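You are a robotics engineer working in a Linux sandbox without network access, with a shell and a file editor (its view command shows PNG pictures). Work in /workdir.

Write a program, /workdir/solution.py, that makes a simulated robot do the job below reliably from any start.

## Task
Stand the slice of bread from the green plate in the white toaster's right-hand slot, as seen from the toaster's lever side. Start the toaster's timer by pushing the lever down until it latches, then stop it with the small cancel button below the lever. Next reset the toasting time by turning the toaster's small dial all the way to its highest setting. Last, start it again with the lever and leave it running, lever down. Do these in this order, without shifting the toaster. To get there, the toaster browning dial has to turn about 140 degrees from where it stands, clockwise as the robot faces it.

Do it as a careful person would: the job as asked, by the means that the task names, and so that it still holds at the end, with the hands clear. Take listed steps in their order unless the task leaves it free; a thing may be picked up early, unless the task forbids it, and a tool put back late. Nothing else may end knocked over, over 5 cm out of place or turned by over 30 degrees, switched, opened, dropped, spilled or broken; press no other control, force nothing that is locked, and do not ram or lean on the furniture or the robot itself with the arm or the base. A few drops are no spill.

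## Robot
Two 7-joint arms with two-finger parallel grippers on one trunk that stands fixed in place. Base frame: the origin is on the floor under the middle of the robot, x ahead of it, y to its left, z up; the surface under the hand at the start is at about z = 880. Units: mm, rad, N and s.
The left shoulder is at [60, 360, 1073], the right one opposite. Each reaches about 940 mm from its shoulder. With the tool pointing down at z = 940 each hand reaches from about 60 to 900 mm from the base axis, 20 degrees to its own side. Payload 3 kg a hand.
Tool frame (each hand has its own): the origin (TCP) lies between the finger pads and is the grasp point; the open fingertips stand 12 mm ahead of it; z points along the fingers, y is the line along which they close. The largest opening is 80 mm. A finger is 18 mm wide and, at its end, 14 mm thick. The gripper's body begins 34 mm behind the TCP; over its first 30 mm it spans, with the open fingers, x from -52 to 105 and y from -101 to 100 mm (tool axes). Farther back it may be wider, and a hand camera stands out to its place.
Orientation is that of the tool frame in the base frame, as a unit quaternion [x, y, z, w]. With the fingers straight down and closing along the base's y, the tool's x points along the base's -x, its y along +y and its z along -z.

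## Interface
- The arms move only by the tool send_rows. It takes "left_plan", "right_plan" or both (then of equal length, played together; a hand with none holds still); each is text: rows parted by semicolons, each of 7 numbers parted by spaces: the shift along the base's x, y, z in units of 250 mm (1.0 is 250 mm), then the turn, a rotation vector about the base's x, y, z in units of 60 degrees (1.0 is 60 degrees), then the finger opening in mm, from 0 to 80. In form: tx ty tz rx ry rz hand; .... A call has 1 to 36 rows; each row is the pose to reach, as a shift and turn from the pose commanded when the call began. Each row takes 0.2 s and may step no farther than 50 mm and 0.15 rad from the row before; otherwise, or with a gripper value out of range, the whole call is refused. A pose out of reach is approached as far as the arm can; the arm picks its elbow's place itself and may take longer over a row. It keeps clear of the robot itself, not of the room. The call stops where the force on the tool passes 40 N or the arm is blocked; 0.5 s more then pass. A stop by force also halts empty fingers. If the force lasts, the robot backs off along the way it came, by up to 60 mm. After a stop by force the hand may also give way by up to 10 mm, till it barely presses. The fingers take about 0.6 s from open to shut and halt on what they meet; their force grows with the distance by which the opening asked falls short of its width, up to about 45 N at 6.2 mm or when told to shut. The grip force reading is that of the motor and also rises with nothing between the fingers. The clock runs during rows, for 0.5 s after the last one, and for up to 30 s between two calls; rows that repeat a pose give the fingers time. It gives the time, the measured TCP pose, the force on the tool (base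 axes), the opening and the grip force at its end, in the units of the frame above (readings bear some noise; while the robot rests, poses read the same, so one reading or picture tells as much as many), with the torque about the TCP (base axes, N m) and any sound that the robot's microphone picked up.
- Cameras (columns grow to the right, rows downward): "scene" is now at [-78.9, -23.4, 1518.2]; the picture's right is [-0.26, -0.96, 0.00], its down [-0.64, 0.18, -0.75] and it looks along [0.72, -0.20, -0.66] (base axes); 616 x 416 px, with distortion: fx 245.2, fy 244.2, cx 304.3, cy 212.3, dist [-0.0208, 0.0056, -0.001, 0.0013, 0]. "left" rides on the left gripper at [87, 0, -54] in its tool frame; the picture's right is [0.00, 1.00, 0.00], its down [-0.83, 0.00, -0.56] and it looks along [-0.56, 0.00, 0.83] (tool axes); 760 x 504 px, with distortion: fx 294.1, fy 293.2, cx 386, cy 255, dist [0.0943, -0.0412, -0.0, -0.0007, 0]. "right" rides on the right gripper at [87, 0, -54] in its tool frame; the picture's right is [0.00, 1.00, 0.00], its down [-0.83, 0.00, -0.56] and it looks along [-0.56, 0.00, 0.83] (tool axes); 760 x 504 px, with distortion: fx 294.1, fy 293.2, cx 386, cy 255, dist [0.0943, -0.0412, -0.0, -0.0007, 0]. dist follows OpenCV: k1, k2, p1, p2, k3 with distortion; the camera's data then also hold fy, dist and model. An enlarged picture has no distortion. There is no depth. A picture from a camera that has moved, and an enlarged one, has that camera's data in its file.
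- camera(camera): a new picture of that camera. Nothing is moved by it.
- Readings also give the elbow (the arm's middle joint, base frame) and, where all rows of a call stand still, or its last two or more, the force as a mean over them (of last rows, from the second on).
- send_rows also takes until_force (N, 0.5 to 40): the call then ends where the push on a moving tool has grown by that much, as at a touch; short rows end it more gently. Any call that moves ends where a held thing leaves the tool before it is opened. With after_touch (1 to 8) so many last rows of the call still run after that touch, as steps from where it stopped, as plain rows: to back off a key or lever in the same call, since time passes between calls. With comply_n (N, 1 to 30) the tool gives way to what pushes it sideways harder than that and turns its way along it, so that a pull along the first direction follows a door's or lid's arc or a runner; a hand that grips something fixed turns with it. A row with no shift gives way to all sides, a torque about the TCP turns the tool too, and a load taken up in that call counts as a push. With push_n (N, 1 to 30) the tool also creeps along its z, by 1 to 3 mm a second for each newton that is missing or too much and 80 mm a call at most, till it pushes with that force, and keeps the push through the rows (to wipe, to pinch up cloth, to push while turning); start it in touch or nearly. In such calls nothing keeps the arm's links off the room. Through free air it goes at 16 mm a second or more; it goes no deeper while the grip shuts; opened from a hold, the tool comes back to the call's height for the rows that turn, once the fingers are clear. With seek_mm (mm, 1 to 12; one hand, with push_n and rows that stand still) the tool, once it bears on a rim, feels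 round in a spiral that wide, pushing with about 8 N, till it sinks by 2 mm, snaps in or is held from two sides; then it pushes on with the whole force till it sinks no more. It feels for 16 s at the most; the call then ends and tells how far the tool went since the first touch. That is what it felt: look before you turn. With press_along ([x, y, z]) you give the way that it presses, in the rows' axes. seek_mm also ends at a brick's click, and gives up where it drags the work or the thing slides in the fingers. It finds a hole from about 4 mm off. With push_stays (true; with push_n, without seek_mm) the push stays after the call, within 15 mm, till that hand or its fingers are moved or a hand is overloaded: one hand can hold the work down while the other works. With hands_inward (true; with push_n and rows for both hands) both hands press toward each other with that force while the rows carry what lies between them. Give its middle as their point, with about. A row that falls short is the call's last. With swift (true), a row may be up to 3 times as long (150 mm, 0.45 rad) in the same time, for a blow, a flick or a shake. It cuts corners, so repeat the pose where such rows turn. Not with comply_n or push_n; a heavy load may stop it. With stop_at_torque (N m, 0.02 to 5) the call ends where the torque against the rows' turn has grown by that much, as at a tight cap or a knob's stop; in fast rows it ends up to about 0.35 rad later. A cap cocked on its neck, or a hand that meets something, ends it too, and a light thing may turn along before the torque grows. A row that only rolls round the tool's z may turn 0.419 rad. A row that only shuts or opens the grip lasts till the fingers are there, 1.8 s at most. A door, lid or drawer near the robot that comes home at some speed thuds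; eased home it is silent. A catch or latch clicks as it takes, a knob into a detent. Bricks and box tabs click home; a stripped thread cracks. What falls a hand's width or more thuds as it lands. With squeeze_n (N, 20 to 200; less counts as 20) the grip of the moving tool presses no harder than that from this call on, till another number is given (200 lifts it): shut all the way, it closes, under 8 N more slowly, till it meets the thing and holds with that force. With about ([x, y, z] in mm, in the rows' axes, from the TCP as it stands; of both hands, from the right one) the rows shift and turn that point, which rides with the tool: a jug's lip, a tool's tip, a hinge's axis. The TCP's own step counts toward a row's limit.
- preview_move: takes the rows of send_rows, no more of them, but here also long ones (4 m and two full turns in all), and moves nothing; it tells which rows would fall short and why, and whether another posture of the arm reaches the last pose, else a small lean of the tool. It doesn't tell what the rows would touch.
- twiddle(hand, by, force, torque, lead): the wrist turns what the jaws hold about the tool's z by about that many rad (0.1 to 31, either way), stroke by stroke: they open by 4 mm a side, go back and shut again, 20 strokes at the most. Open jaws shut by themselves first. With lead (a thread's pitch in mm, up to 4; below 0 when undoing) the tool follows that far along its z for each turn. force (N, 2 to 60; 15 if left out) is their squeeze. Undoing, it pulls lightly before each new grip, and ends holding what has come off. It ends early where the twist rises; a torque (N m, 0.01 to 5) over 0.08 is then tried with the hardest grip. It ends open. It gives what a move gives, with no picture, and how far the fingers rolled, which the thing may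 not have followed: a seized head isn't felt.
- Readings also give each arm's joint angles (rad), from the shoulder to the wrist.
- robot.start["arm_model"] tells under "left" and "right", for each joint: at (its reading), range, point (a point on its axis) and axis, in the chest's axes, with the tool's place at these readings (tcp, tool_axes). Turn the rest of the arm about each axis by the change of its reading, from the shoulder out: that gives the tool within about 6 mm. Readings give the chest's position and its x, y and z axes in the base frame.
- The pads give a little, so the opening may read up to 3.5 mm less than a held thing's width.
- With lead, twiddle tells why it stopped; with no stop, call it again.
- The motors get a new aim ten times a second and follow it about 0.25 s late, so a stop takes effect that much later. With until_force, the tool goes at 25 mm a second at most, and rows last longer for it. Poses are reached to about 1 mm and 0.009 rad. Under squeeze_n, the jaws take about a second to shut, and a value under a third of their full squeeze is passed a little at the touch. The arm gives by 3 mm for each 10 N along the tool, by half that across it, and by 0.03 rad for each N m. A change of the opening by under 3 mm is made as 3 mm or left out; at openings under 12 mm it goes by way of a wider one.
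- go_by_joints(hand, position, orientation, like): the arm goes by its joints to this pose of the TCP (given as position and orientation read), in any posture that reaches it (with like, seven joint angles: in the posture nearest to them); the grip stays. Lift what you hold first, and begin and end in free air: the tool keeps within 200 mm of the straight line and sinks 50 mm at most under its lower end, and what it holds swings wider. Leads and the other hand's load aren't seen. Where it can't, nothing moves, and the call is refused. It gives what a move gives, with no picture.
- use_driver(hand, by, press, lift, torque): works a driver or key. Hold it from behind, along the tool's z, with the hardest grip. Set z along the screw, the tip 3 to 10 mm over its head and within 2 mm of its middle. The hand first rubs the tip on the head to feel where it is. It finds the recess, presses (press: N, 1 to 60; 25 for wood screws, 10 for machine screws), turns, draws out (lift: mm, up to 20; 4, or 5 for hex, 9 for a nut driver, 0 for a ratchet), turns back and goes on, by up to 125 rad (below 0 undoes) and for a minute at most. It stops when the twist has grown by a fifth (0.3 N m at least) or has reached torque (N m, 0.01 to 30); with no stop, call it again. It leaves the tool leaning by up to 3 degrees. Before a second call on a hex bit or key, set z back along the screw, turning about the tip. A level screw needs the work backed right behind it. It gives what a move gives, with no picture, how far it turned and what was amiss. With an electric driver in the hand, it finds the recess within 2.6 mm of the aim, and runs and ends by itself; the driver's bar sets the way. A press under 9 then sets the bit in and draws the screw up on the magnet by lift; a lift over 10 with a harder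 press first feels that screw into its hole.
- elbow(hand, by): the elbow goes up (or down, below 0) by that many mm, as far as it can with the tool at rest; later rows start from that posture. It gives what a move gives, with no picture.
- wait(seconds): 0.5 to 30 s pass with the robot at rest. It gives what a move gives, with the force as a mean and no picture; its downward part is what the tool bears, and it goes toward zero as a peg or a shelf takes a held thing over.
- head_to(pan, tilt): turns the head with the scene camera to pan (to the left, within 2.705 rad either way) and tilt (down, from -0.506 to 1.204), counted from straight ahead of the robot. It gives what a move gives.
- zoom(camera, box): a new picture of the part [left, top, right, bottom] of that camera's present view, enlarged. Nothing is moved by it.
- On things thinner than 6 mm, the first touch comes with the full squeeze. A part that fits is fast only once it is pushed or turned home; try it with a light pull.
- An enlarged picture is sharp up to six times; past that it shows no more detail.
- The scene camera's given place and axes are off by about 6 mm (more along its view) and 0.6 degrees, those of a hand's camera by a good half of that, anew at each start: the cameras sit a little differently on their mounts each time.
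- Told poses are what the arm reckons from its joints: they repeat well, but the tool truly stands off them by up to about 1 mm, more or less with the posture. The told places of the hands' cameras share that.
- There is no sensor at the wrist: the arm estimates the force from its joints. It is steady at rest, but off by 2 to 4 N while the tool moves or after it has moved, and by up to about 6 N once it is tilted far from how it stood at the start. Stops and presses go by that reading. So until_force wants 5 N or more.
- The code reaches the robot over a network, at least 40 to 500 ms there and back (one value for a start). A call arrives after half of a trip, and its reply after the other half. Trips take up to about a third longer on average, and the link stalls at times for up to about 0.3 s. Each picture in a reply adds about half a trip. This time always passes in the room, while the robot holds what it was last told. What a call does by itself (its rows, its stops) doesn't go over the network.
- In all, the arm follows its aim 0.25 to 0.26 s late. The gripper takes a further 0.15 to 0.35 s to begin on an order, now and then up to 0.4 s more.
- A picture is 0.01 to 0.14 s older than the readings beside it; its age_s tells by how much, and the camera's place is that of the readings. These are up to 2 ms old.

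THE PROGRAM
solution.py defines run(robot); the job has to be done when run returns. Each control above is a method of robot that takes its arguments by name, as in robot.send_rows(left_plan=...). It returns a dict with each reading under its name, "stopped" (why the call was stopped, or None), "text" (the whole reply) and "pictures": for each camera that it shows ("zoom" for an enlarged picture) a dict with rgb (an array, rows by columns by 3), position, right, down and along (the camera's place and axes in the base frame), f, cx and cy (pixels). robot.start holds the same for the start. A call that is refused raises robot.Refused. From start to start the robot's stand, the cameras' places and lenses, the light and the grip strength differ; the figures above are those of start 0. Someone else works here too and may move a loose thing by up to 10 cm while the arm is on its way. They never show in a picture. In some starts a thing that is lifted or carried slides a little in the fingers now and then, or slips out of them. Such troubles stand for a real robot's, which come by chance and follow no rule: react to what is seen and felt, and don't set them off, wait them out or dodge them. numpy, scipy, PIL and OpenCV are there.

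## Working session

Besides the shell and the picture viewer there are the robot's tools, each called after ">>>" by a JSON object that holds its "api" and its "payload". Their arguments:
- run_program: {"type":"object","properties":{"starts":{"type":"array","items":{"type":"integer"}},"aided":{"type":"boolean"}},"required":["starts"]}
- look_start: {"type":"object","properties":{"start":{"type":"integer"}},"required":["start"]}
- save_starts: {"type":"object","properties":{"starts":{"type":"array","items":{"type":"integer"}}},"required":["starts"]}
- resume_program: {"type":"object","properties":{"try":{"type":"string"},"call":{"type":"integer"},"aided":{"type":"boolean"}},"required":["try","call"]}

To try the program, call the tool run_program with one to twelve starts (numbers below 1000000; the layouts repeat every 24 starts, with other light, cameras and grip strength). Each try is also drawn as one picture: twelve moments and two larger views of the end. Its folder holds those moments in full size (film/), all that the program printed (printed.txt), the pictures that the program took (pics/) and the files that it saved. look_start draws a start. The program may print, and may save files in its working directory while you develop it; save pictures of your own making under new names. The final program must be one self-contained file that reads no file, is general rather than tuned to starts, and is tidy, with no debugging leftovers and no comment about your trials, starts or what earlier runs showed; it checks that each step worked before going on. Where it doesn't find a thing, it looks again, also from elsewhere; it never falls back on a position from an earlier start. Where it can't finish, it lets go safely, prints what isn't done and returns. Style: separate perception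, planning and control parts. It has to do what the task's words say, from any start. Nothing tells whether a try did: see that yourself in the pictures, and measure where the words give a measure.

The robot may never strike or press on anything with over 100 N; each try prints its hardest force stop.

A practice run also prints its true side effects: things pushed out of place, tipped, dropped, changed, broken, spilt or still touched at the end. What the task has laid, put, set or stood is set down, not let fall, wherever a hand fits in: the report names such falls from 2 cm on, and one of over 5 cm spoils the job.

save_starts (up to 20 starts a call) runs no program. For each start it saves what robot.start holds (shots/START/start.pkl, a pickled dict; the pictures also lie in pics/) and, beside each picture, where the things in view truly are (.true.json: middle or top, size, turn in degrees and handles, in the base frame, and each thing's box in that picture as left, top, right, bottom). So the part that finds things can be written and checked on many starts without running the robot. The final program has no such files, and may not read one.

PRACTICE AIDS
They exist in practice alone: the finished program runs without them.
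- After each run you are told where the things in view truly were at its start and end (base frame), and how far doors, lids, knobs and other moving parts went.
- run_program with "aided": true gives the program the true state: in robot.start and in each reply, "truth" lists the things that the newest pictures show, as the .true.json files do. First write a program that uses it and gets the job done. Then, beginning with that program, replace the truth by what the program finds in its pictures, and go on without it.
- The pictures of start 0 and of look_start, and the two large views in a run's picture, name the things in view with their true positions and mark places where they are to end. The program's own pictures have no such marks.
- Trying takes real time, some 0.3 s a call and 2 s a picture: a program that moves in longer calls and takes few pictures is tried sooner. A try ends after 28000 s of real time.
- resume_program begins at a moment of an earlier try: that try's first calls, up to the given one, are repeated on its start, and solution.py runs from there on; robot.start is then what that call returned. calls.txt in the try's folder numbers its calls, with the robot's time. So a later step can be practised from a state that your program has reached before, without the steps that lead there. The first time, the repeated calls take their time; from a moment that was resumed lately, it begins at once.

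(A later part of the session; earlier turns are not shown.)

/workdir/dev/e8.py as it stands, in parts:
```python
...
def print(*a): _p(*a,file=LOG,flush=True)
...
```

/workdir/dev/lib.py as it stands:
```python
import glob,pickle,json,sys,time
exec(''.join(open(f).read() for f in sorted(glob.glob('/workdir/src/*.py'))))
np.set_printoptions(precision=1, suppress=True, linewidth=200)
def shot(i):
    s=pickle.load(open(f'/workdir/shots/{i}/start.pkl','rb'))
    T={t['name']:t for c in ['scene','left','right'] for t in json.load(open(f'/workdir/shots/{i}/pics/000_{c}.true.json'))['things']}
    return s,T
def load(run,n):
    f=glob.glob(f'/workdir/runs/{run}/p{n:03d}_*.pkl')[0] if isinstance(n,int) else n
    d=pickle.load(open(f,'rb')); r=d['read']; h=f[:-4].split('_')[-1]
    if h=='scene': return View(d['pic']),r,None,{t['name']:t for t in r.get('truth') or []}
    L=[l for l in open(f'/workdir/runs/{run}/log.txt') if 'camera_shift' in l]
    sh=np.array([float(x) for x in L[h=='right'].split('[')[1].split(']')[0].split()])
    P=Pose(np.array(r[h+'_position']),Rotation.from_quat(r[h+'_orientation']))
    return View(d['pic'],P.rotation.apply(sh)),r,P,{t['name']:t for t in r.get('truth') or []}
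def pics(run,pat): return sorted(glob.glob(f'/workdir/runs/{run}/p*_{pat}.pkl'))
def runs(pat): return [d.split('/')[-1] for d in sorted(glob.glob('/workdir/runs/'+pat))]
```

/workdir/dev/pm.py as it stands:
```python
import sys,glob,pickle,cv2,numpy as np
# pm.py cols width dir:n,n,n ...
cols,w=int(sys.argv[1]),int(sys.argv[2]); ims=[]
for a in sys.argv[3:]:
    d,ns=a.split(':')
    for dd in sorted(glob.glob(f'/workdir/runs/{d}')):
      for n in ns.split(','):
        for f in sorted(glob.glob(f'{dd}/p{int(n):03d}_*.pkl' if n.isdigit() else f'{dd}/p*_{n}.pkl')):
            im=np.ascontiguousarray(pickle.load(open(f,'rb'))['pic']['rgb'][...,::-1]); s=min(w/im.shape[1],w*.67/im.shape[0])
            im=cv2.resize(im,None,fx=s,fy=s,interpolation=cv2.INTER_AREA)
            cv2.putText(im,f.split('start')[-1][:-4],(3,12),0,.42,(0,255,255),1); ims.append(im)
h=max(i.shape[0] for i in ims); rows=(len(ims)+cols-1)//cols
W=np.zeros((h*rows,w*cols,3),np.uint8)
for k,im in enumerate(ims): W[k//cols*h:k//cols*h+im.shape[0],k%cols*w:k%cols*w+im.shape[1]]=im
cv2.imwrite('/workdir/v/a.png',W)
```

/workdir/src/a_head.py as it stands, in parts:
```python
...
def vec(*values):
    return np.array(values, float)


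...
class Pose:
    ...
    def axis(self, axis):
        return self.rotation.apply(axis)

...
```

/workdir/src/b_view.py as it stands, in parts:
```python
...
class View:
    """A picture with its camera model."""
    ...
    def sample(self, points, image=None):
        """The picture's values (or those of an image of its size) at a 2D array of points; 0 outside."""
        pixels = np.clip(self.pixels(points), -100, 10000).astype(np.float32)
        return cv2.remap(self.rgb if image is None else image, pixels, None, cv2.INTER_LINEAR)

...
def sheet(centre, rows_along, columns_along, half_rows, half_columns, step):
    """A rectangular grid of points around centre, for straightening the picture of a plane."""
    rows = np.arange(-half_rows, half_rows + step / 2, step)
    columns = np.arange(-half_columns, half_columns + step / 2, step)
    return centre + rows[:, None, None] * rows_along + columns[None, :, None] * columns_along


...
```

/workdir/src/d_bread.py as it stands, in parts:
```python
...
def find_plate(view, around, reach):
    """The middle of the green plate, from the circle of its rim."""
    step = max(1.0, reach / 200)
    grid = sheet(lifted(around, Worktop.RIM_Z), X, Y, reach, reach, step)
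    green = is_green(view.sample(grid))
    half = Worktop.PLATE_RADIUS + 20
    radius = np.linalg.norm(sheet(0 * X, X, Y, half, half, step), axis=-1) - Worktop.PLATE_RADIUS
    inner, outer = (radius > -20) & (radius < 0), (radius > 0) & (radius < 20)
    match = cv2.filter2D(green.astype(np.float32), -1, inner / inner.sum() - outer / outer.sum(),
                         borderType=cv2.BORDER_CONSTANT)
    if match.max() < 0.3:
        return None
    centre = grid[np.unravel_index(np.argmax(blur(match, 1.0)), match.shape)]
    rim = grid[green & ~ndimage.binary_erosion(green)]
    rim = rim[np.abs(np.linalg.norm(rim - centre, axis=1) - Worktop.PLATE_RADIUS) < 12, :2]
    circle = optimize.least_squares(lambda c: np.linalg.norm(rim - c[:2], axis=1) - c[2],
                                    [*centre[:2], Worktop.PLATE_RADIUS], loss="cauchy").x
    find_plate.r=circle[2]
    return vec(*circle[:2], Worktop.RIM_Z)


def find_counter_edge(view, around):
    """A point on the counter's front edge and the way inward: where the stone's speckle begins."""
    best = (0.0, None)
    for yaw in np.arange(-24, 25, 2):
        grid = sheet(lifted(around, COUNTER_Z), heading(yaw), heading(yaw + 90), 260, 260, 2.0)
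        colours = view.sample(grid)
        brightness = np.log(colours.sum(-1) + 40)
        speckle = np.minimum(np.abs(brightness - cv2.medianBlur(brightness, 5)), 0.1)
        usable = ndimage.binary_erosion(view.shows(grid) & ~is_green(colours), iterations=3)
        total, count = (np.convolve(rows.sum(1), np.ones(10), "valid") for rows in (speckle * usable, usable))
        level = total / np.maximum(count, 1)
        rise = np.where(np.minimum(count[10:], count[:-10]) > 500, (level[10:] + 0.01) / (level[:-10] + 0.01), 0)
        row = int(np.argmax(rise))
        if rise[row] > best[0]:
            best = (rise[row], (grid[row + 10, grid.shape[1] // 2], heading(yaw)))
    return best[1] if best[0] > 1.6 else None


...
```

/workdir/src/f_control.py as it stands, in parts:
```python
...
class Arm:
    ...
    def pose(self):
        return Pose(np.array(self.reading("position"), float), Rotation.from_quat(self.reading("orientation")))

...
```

```bash
cd /workdir && cat > dev/lg.sh <<'E'
#!/bin/bash
# lg.sh run from to
sed -E "s/, \('oaster'.*//; s/, \(' lever.*//; s/load_bread/lb/; s/look_at_bread/lab/; s/stopped in row//; s/the commanded pose.*//" /workdir/runs/$1/log.txt | sed -n "$2,$3p" | cut -c1-150
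E
chmod +x dev/lg.sh; dev/lg.sh 013_start18 16 70; for s in 11 12 13; do echo == $s; dev/lg.sh 013_start$s 16 70 | grep -E "overhang|pinch|camera left|left the|still"; done
```

```text
8 lb go_b left 1 t 20.7 [341.3, -80.5, 1049.8] F [1.1, 1.2, 1.1] w 80.0 0.1 
9 lb send left 5 t 22.4 [310.9, -110.0, 925.2] F [0.3, 0.3, 1.3] w 38.0 0.0 
10 lab send right 12 t 25.6 [530.4, -119.9, 1083.6] F [0.1, 0.3, 2.8] w 80.0 0.1 
11 lab camera right [(' bread', [516.0, -110.0, 898.0], '')
   > find_plate [ 515.  -109.4  905. ]
   > find_bread bread [ 515.5 -110.2  903. ] yaw 9.5 114x109
   > overhang -52.595266471492494
12 lb send right 5 t 28.4 [593.5, -96.6, 984.7] F [0.8, 0.1, 0.1] w 23.5 0.1 
13 lb camera right [(' bread', [516.0, -110.0, 898.0], '')
   > still_lies True
14 lb send right 2 t 29.9 [593.7, -97.3, 935.2] F [0.0, -0.4, 0.7] w 23.5 0.1 
15 lb send right 26 t 35.8 [500.5, -113.2, 905.6] F [0.5, -1.1, -0.2] w 23.5 0.1 
16 lb send right 3 t 37.2 [508.4, -112.7, 976.1] F [0.8, 0.2, 1.2] w 23.5 0.1 
17 lab send right 5 t 38.9 [452.1, -133.0, 1084.2] F [1.6, 0.0, 0.3] w 80.0 0.2 
18 lab camera right [(' bread', [439.0, -122.0, 906.0], '')
   > find_plate [ 514.5 -110.4  905. ]
   > find_bread bread [ 435.7 -123.1  912.1] yaw 9.6 108x112
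   > overhang 24.05439949433105
19 lb send right 5 t 41.2 [510.7, -110.2, 976.1] F [0.0, -0.8, 1.7] w 24.2 0.0 
20 lb camera right [(' bread', [439.0, -122.0, 906.0], '')
   > still_lies True
21 lb send right 2 t 42.8 [510.8, -110.2, 926.1] F [1.2, 0.6, 2.1] w 24.2 0.1 
22 lb send right 9 t 45.3 [493.1, -113.5, 905.8] F [0.8, -0.3, 0.9] w 24.2 0.1 
23 lb send right 3 t 46.7 [501.0, -112.9, 976.1] F [1.1, -1.4, 0.3] w 24.2 0.0 
24 lab send right 5 t 48.4 [450.8, -132.8, 1084.2] F [0.2, -0.2, -0.4] w 80.0 0.2 
25 lab camera right [(' bread', [431.0, -124.0, 906.0], '')
   > find_plate [ 514.3 -110.6  905. ]
   > find_bread bread [ 427.8 -124.6  912.4] yaw 9.1 110x111
   > overhang 32.53266208619954
   > overhang 32.53266208619954
   > pinch_pose pose [ 387.1 -131.2  911.2]
26 lb send left 2 t 50.1 [346.4, -112.3, 916.2] F [-0.4, 0.8, 1.4] w 38.0 0.1 
27 lb camera right [(' bread', [431.0, -124.0, 906.0], '')
   > still_lies True
28 lb camera left [(' bread', [431.0, -124.0, 906.0], '')
29 lb send left 9 t 53.4 [387.4, -131.2, 910.7] F [0.7, 0.9, 1.2] w 38.0 0.1 
30 lb send right 12 t 56.6 [540.1, -380.4, 1229.8] F [0.5, -0.1, 0.4] w 80.0 0.0 
31 lb send left 3 t 58.3 [386.9, -131.0, 911.1] F [-0.4, 0.5, 2.1] w 5.8 3.4 
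32 lb camera left [(' bread', [431.0, -124.0, 907.0], '')
33 lb send left 17 t 63.2 [480.5, -116.1, 1016.7] F [-1.0, 0.5, -1.4] w 5.2 2.7 
34 lb send left 17 t 67.4 [480.5, -115.8, 1119.8] F [-0.9, -1.7, -0.2] w 5.2 2.2 
35 lb camera left [(' bread', [480.0, -116.0, 1072.0], '')
36 lb send left 24 t 73.3 [792.2, 33.1, 1191.7] F [-1.0, 0.3, 0.6] w 5.2 2.1 
37 lb camera left [(' bread', [792.0, 35.0, 1143.0], '')
38 lb camera left [(' bread', [792.0, 34.0, 1144.0], '')
39 lb send right 14 t 77.8 [595.7, -217.8, 1169.4] F [0.7, 0.4, 2.1] w 80.0 0.1 
40 lb camera left [(' bread', [792.0, 34.0, 1144.0], '')
41 lb camera right [(' bread', [792.0, 34.0, 1144.0], '')
42 lb send left 15 t 82.2 [792.3, 32.9, 1097.0] F [-0.7, -1.2, 2.0] w 5.2 2.1 
43 lb camera left [(' bread', [792.0, 35.0, 1053.0], '')
44 lb camera right [(' bread', [792.0, 35.0, 1053.0], '')
45 lb send left 3 t 84.7 [792.2, 33.0, 1096.1] F [-1.0, -1.6, 1.6] w 38.2 0.0 
46 lb send left 4 t 86.3 [741.8, 33.3, 1170.3] F [1.0, -0.3, -0.1] w 38.2 0.0 
47 lb send left 4 t 87.8 [687.1, 61.4, 1224.9] F [1.3, -0.1, 0.9] w 80.0 0.0 
48 lb camera left [(' bread', [771.0, 23.0, 1055.0], '')
== 11
   > overhang -55.04420433514025
   > still_lies True
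   > overhang 27.131152694309378
   > overhang 27.131152694309378
   > pinch_pose pose [384.6 -82.6 911.3]
   > still_lies True
21 lb camera left [(' bread', [432.0, -74.0, 906.0], '')
25 lb camera left [(' bread', [432.0, -74.0, 906.0], '')
28 lb camera left [(' bread', [479.0, -66.0, 1069.0], '')
30 lb camera left [(' bread', [789.0, 83.0, 1140.0], '')
31 lb camera left [(' bread', [789.0, 81.0, 1140.0], '')
33 lb camera left [(' bread', [790.0, 82.0, 1141.0], '')
36 lb camera left [(' bread', [790.0, 85.0, 1047.0], '')
41 lb camera left [(' bread', [791.0, 76.0, 1054.0], '')
44 find_controls camera left [(' bread', [791.0, 76.0, 1054.0], '')
== 12
   > overhang -52.52455350209743
   > still_lies True
   > overhang 26.683410780771737
   > overhang 26.683410780771737
   > pinch_pose pose [ 386.6 -134.1  910.8]
   > still_lies True
21 lb camera left [(' bread', [437.0, -124.0, 906.0], '')
24 lb send left 3 t 48.2 [386.3, -134.1, 910.8] F [2.6, 0.9, -1.7] w 4.5 4.6  2 (left hand): the held thing left the tool; 
26 lb camera left [(' bread', [437.0, -124.0, 906.0], '')
29 lb camera left [(' bread', [483.0, -114.0, 1065.0], '')
31 lb camera left [(' bread', [790.0, 33.0, 1137.0], '')
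32 lb camera left [(' bread', [789.0, 33.0, 1137.0], '')
34 lb camera left [(' bread', [790.0, 33.0, 1137.0], '')
37 lb camera left [(' bread', [790.0, 38.0, 1047.0], '')
42 lb camera left [(' bread', [791.0, 33.0, 1055.0], '')
45 find_controls camera left [(' bread', [791.0, 33.0, 1055.0], '')
== 13
   > overhang -55.935464978976825
   > still_lies True
   > overhang 28.266563164687625
   > overhang 28.266563164687625
   > pinch_pose pose [384.8 -85.  911.1]
   > still_lies True
21 lb camera left [(' bread', [431.0, -75.0, 906.0], '')
25 lb camera left [(' bread', [432.0, -75.0, 906.0], '')
26 lb send left 17 t 60.1 [396.1, -83.4, 951.6] F [-1.2, 4.3, -1.2] w 5.1 2.1  6 (left hand): the held thing left the tool; 
29 lb camera left [(' bread', [477.0, -67.0, 1068.0], '')
31 lb camera left [(' bread', [790.0, 83.0, 1141.0], '')
32 lb camera left [(' bread', [790.0, 82.0, 1141.0], '')
34 lb camera left [(' bread', [790.0, 82.0, 1141.0], '')
37 lb camera left [(' bread', [790.0, 87.0, 1047.0], '')
42 lb camera left [(' bread', [791.0, 76.0, 1053.0], '')
45 find_controls camera left [(' bread', [791.0, 76.0, 1053.0], '')
```

```bash
cd /workdir && python dev/pm.py 4 400 013_start18:28,35,40,41,43,44,48,49 013_start12:21,29,34,35,37,38,42,43; python - <<'E'
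import pickle,glob
for r,ns in (('18',(41,44,49)),('12',(35,38,43))):
  for n in ns:
    d=pickle.load(open(glob.glob(f'/workdir/runs/013_start{r}/p{n:03d}*')[0],'rb'))
    print([(t['centre'],t['corners'],t['top_z']) for t in d['read']['truth'] if 'bread' in t['name']])
E
```

```text
[([792.0, 34.0, 1144.0], [[738.0, 36.0, 1174.0], [739.0, 25.0, 1181.0], [847.0, 30.0, 1181.0], [847.0, 41.0, 1181.0]], 1205.0)]
[([792.0, 35.0, 1053.0], [[738.0, 36.0, 1083.0], [739.0, 24.0, 1090.0], [848.0, 29.0, 1089.0], [847.0, 40.0, 1082.0]], 1110.0)]
[([771.0, 23.0, 1055.0], [[717.0, 28.0, 1085.0], [717.0, 16.0, 1092.0], [826.0, 16.0, 1092.0], [826.0, 27.0, 1085.0]], 1112.0)]
[([790.0, 33.0, 1136.0], [[735.0, 39.0, 1173.0], [735.0, 28.0, 1173.0], [844.0, 29.0, 1175.0], [843.0, 40.0, 1175.0]], 1198.0)]
[([790.0, 38.0, 1047.0], [[735.0, 45.0, 1076.0], [734.0, 33.0, 1082.0], [844.0, 32.0, 1084.0], [844.0, 44.0, 1078.0]], 1102.0)]
[([791.0, 33.0, 1055.0], [[737.0, 38.0, 1085.0], [737.0, 26.0, 1092.0], [845.0, 25.0, 1092.0], [845.0, 37.0, 1085.0]], 1112.0)]
```

View /workdir/v/a.png

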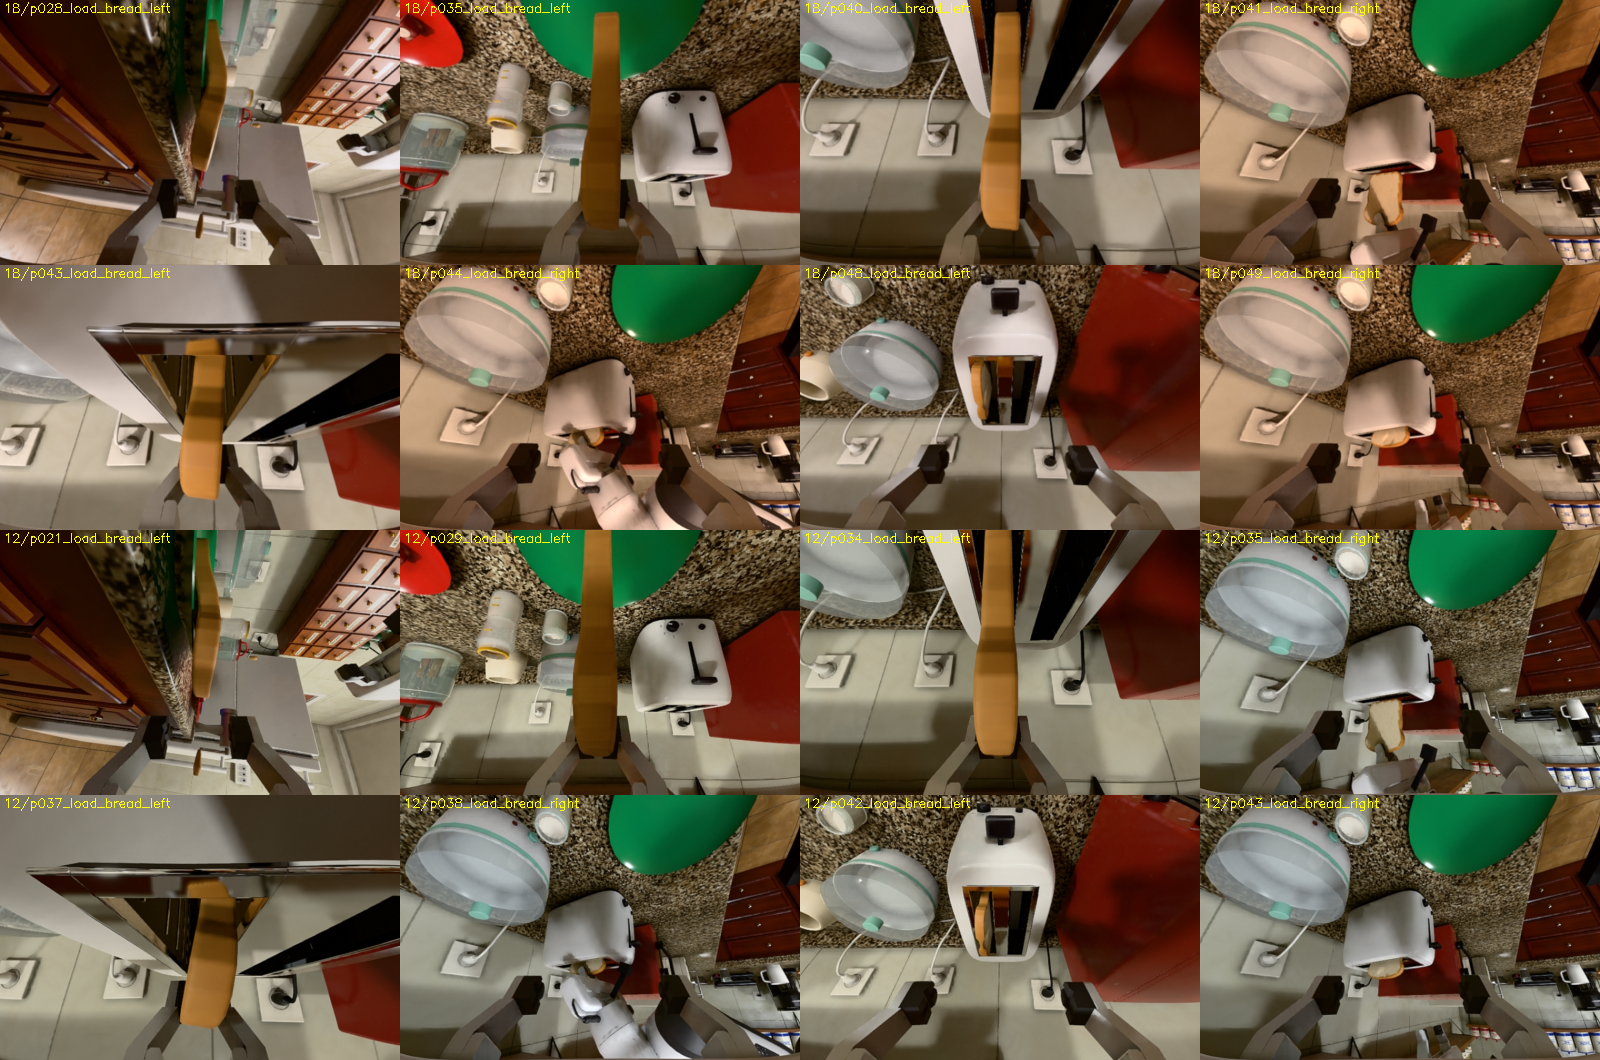

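```bash
cd /workdir/dev && cat > t12.py <<'E'
from lib import *
ims=[]
for run in runs('013*'):
    fs=pics(run,'load_bread_left'); row=[]
    for f in pics(run,'look_at_bread_right')[:2]:
        v,r,P,T=load(run,f); c=np.array(T['slice of bread']['centre']); print(run,find_plate(v,c,220),round(find_plate.r,1),end=' ')
    print()
    for f in fs[2:]:
        v,r,P,T=load(run,f)
        S=sheet(P.position-52*X-45*Z,-Z,P.axis(Y),55,35,.5); c=v.sample(S)
        y=(c[...,1]-c[...,2])/(c.sum(-1)+30)
        row.append(np.hstack([c,np.dstack([np.clip(y*1000,0,255)]*3)]))
    ims.append(np.hstack([row[k] for k in (0,1,3,4)]))
cv2.imwrite('../v/a.png',np.vstack(ims)[...,::-1])
E
python t12.py
```

```text
013_start11 [512.1 -60.2 905. ] 107.2 013_start11 [511.3 -61.2 905. ] 107.0 
013_start12 [ 513.9 -110.5  905. ] 107.5 013_start12 [ 512.7 -111.   905. ] 107.7 
013_start13 [512.8 -61.4 905. ] 106.3 013_start13 [510.7 -61.5 905. ] 106.2 
013_start18 [ 515.  -109.4  905. ] 107.1 013_start18 [ 514.4 -110.4  905. ] 107.4 [ WARN:0@0.658] global loadsave.cpp:1063 imwrite_ Unsupported depth image for selected encoder is fallbacked to CV_8U.
```

View /workdir/v/a.png

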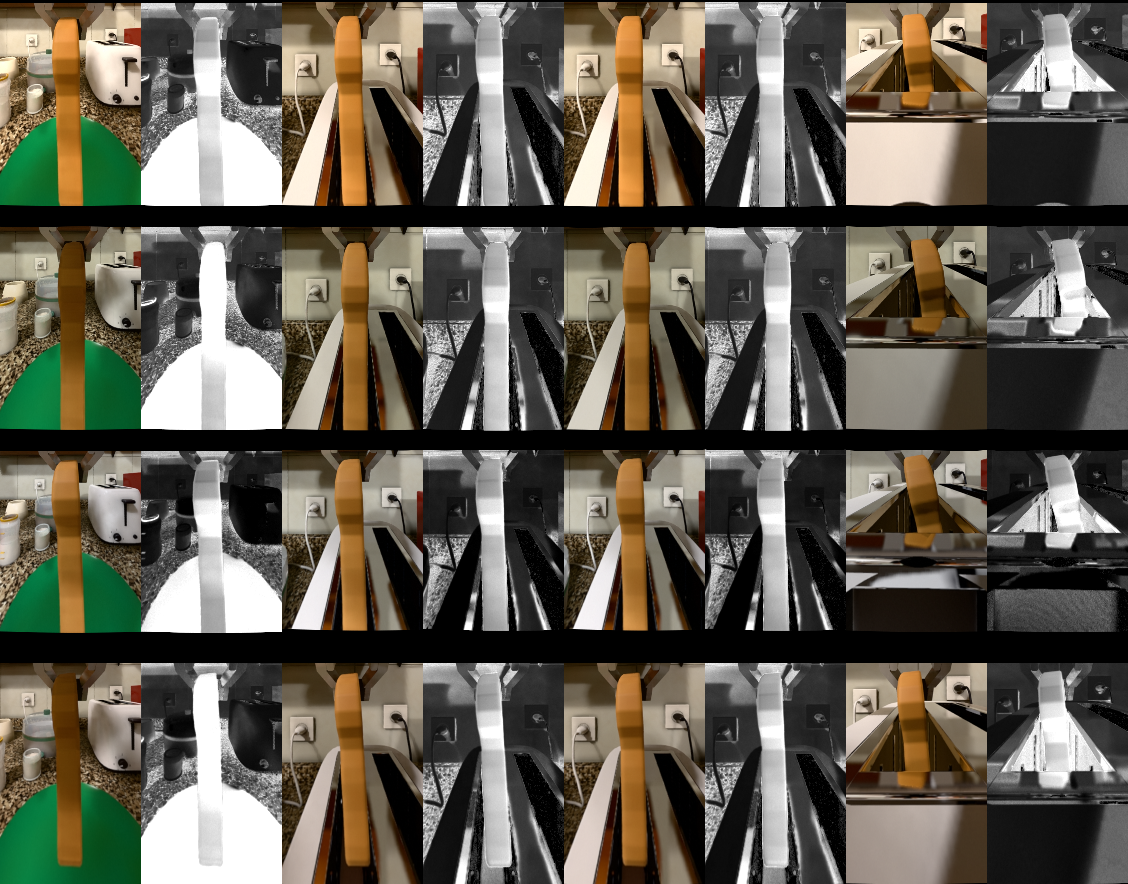

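```bash
cd /workdir/dev && python - <<'E'
s=open('../src/d_bread.py').read()
s=s.replace("    find_plate.r=circle[2]\n","")
s=s.replace('''        speckle = np.minimum(np.abs(brightness - cv2.medianBlur(brightness, 5)), 0.1)
''','''        speckle = np.minimum(np.abs(brightness - cv2.medianBlur(brightness, 5)), 0.1)
        speckle *= colours[..., 1] > 0.6 * colours[..., 0]
''')
s=s.replace("    return best[1] if best[0] > 1.6","    find_counter_edge.s=best[0]\n    return best[1] if best[0] > 1.6")
open('../src/d_bread.py','w').write(s)
E
cat > t13.py <<'E'
from lib import *
for run in runs('013*'):
    o=[]
    for f in pics(run,'survey_right')+pics(run,'look_at_bread_right'):
        v,r,P,T=load(run,f); e=find_counter_edge(v,vec(420,P.position[1],0))
        o.append((round(v.position[0]-405),e and round(e[0][0]-405),e and round(np.degrees(e[1][1])),round(float(find_counter_edge.s),1)))
    print(o)
o=[]
for i in range(40):
    s,T=shot(i); c=np.array(T['slice of bread']['centre']); v=View(s['pictures']['right']); e=find_counter_edge(v,c-100*X)
    o.append((round(v.position[0]-c[0]+111),e and round(e[0][0]-c[0]+111),round(float(find_counter_edge.s),1)))
print(sorted(o,key=lambda a:a[0]))
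E
python t13.py
```

```text
[(-12, -5, 0, 2.5), (49, -1, 0, 2.4), (-29, -5, 0, 2.8)]
[(0, -1, 0, 2.2), (48, 3, 0, 2.5), (-31, -1, 0, 2.4)]
[(-10, -3, 0, 2.4), (47, 3, 0, 2.5), (-31, -3, 0, 2.4)]
[(-7, -1, 0, 3.1), (52, 1, 0, 3.3), (-27, -1, 0, 3.5), (-28, -1, 0, 3.4)]
[(-92, -5, 7.7), (-77, 1, 8.0), (-39, 1, 5.2), (-34, 3, 3.1), (-30, -5, 3.7), (-29, -1, 3.1), (-25, -3, 3.2), (-25, -5, 3.0), (-18, 1, 2.6), (-10, -7, 2.9), (6, 3, 2.2), (10, 1, 2.4), (16, 1, 2.2), (17, -3, 2.5), (25, 1, 2.4), (26, -3, 2.5), (28, -5, 2.0), (29, None, 1.5), (32, 3, 2.3), (37, None, 1.3), (44, None, 1.3), (45, None, 1.3), (46, None, 1.3), (56, None, 1.3), (61, None, 1.3), (73, None, 1.3), (92, None, 1.3), (92, None, 1.3), (94, None, 1.3), (95, None, 1.3), (98, None, 1.3), (98, None, 1.3), (101, None, 1.3), (110, None, 1.4), (112, None, 1.4), (112, None, 1.4), (117, None, 1.4), (119, None, 1.4), (130, None, 1.6), (135, None, 1.5)]
```

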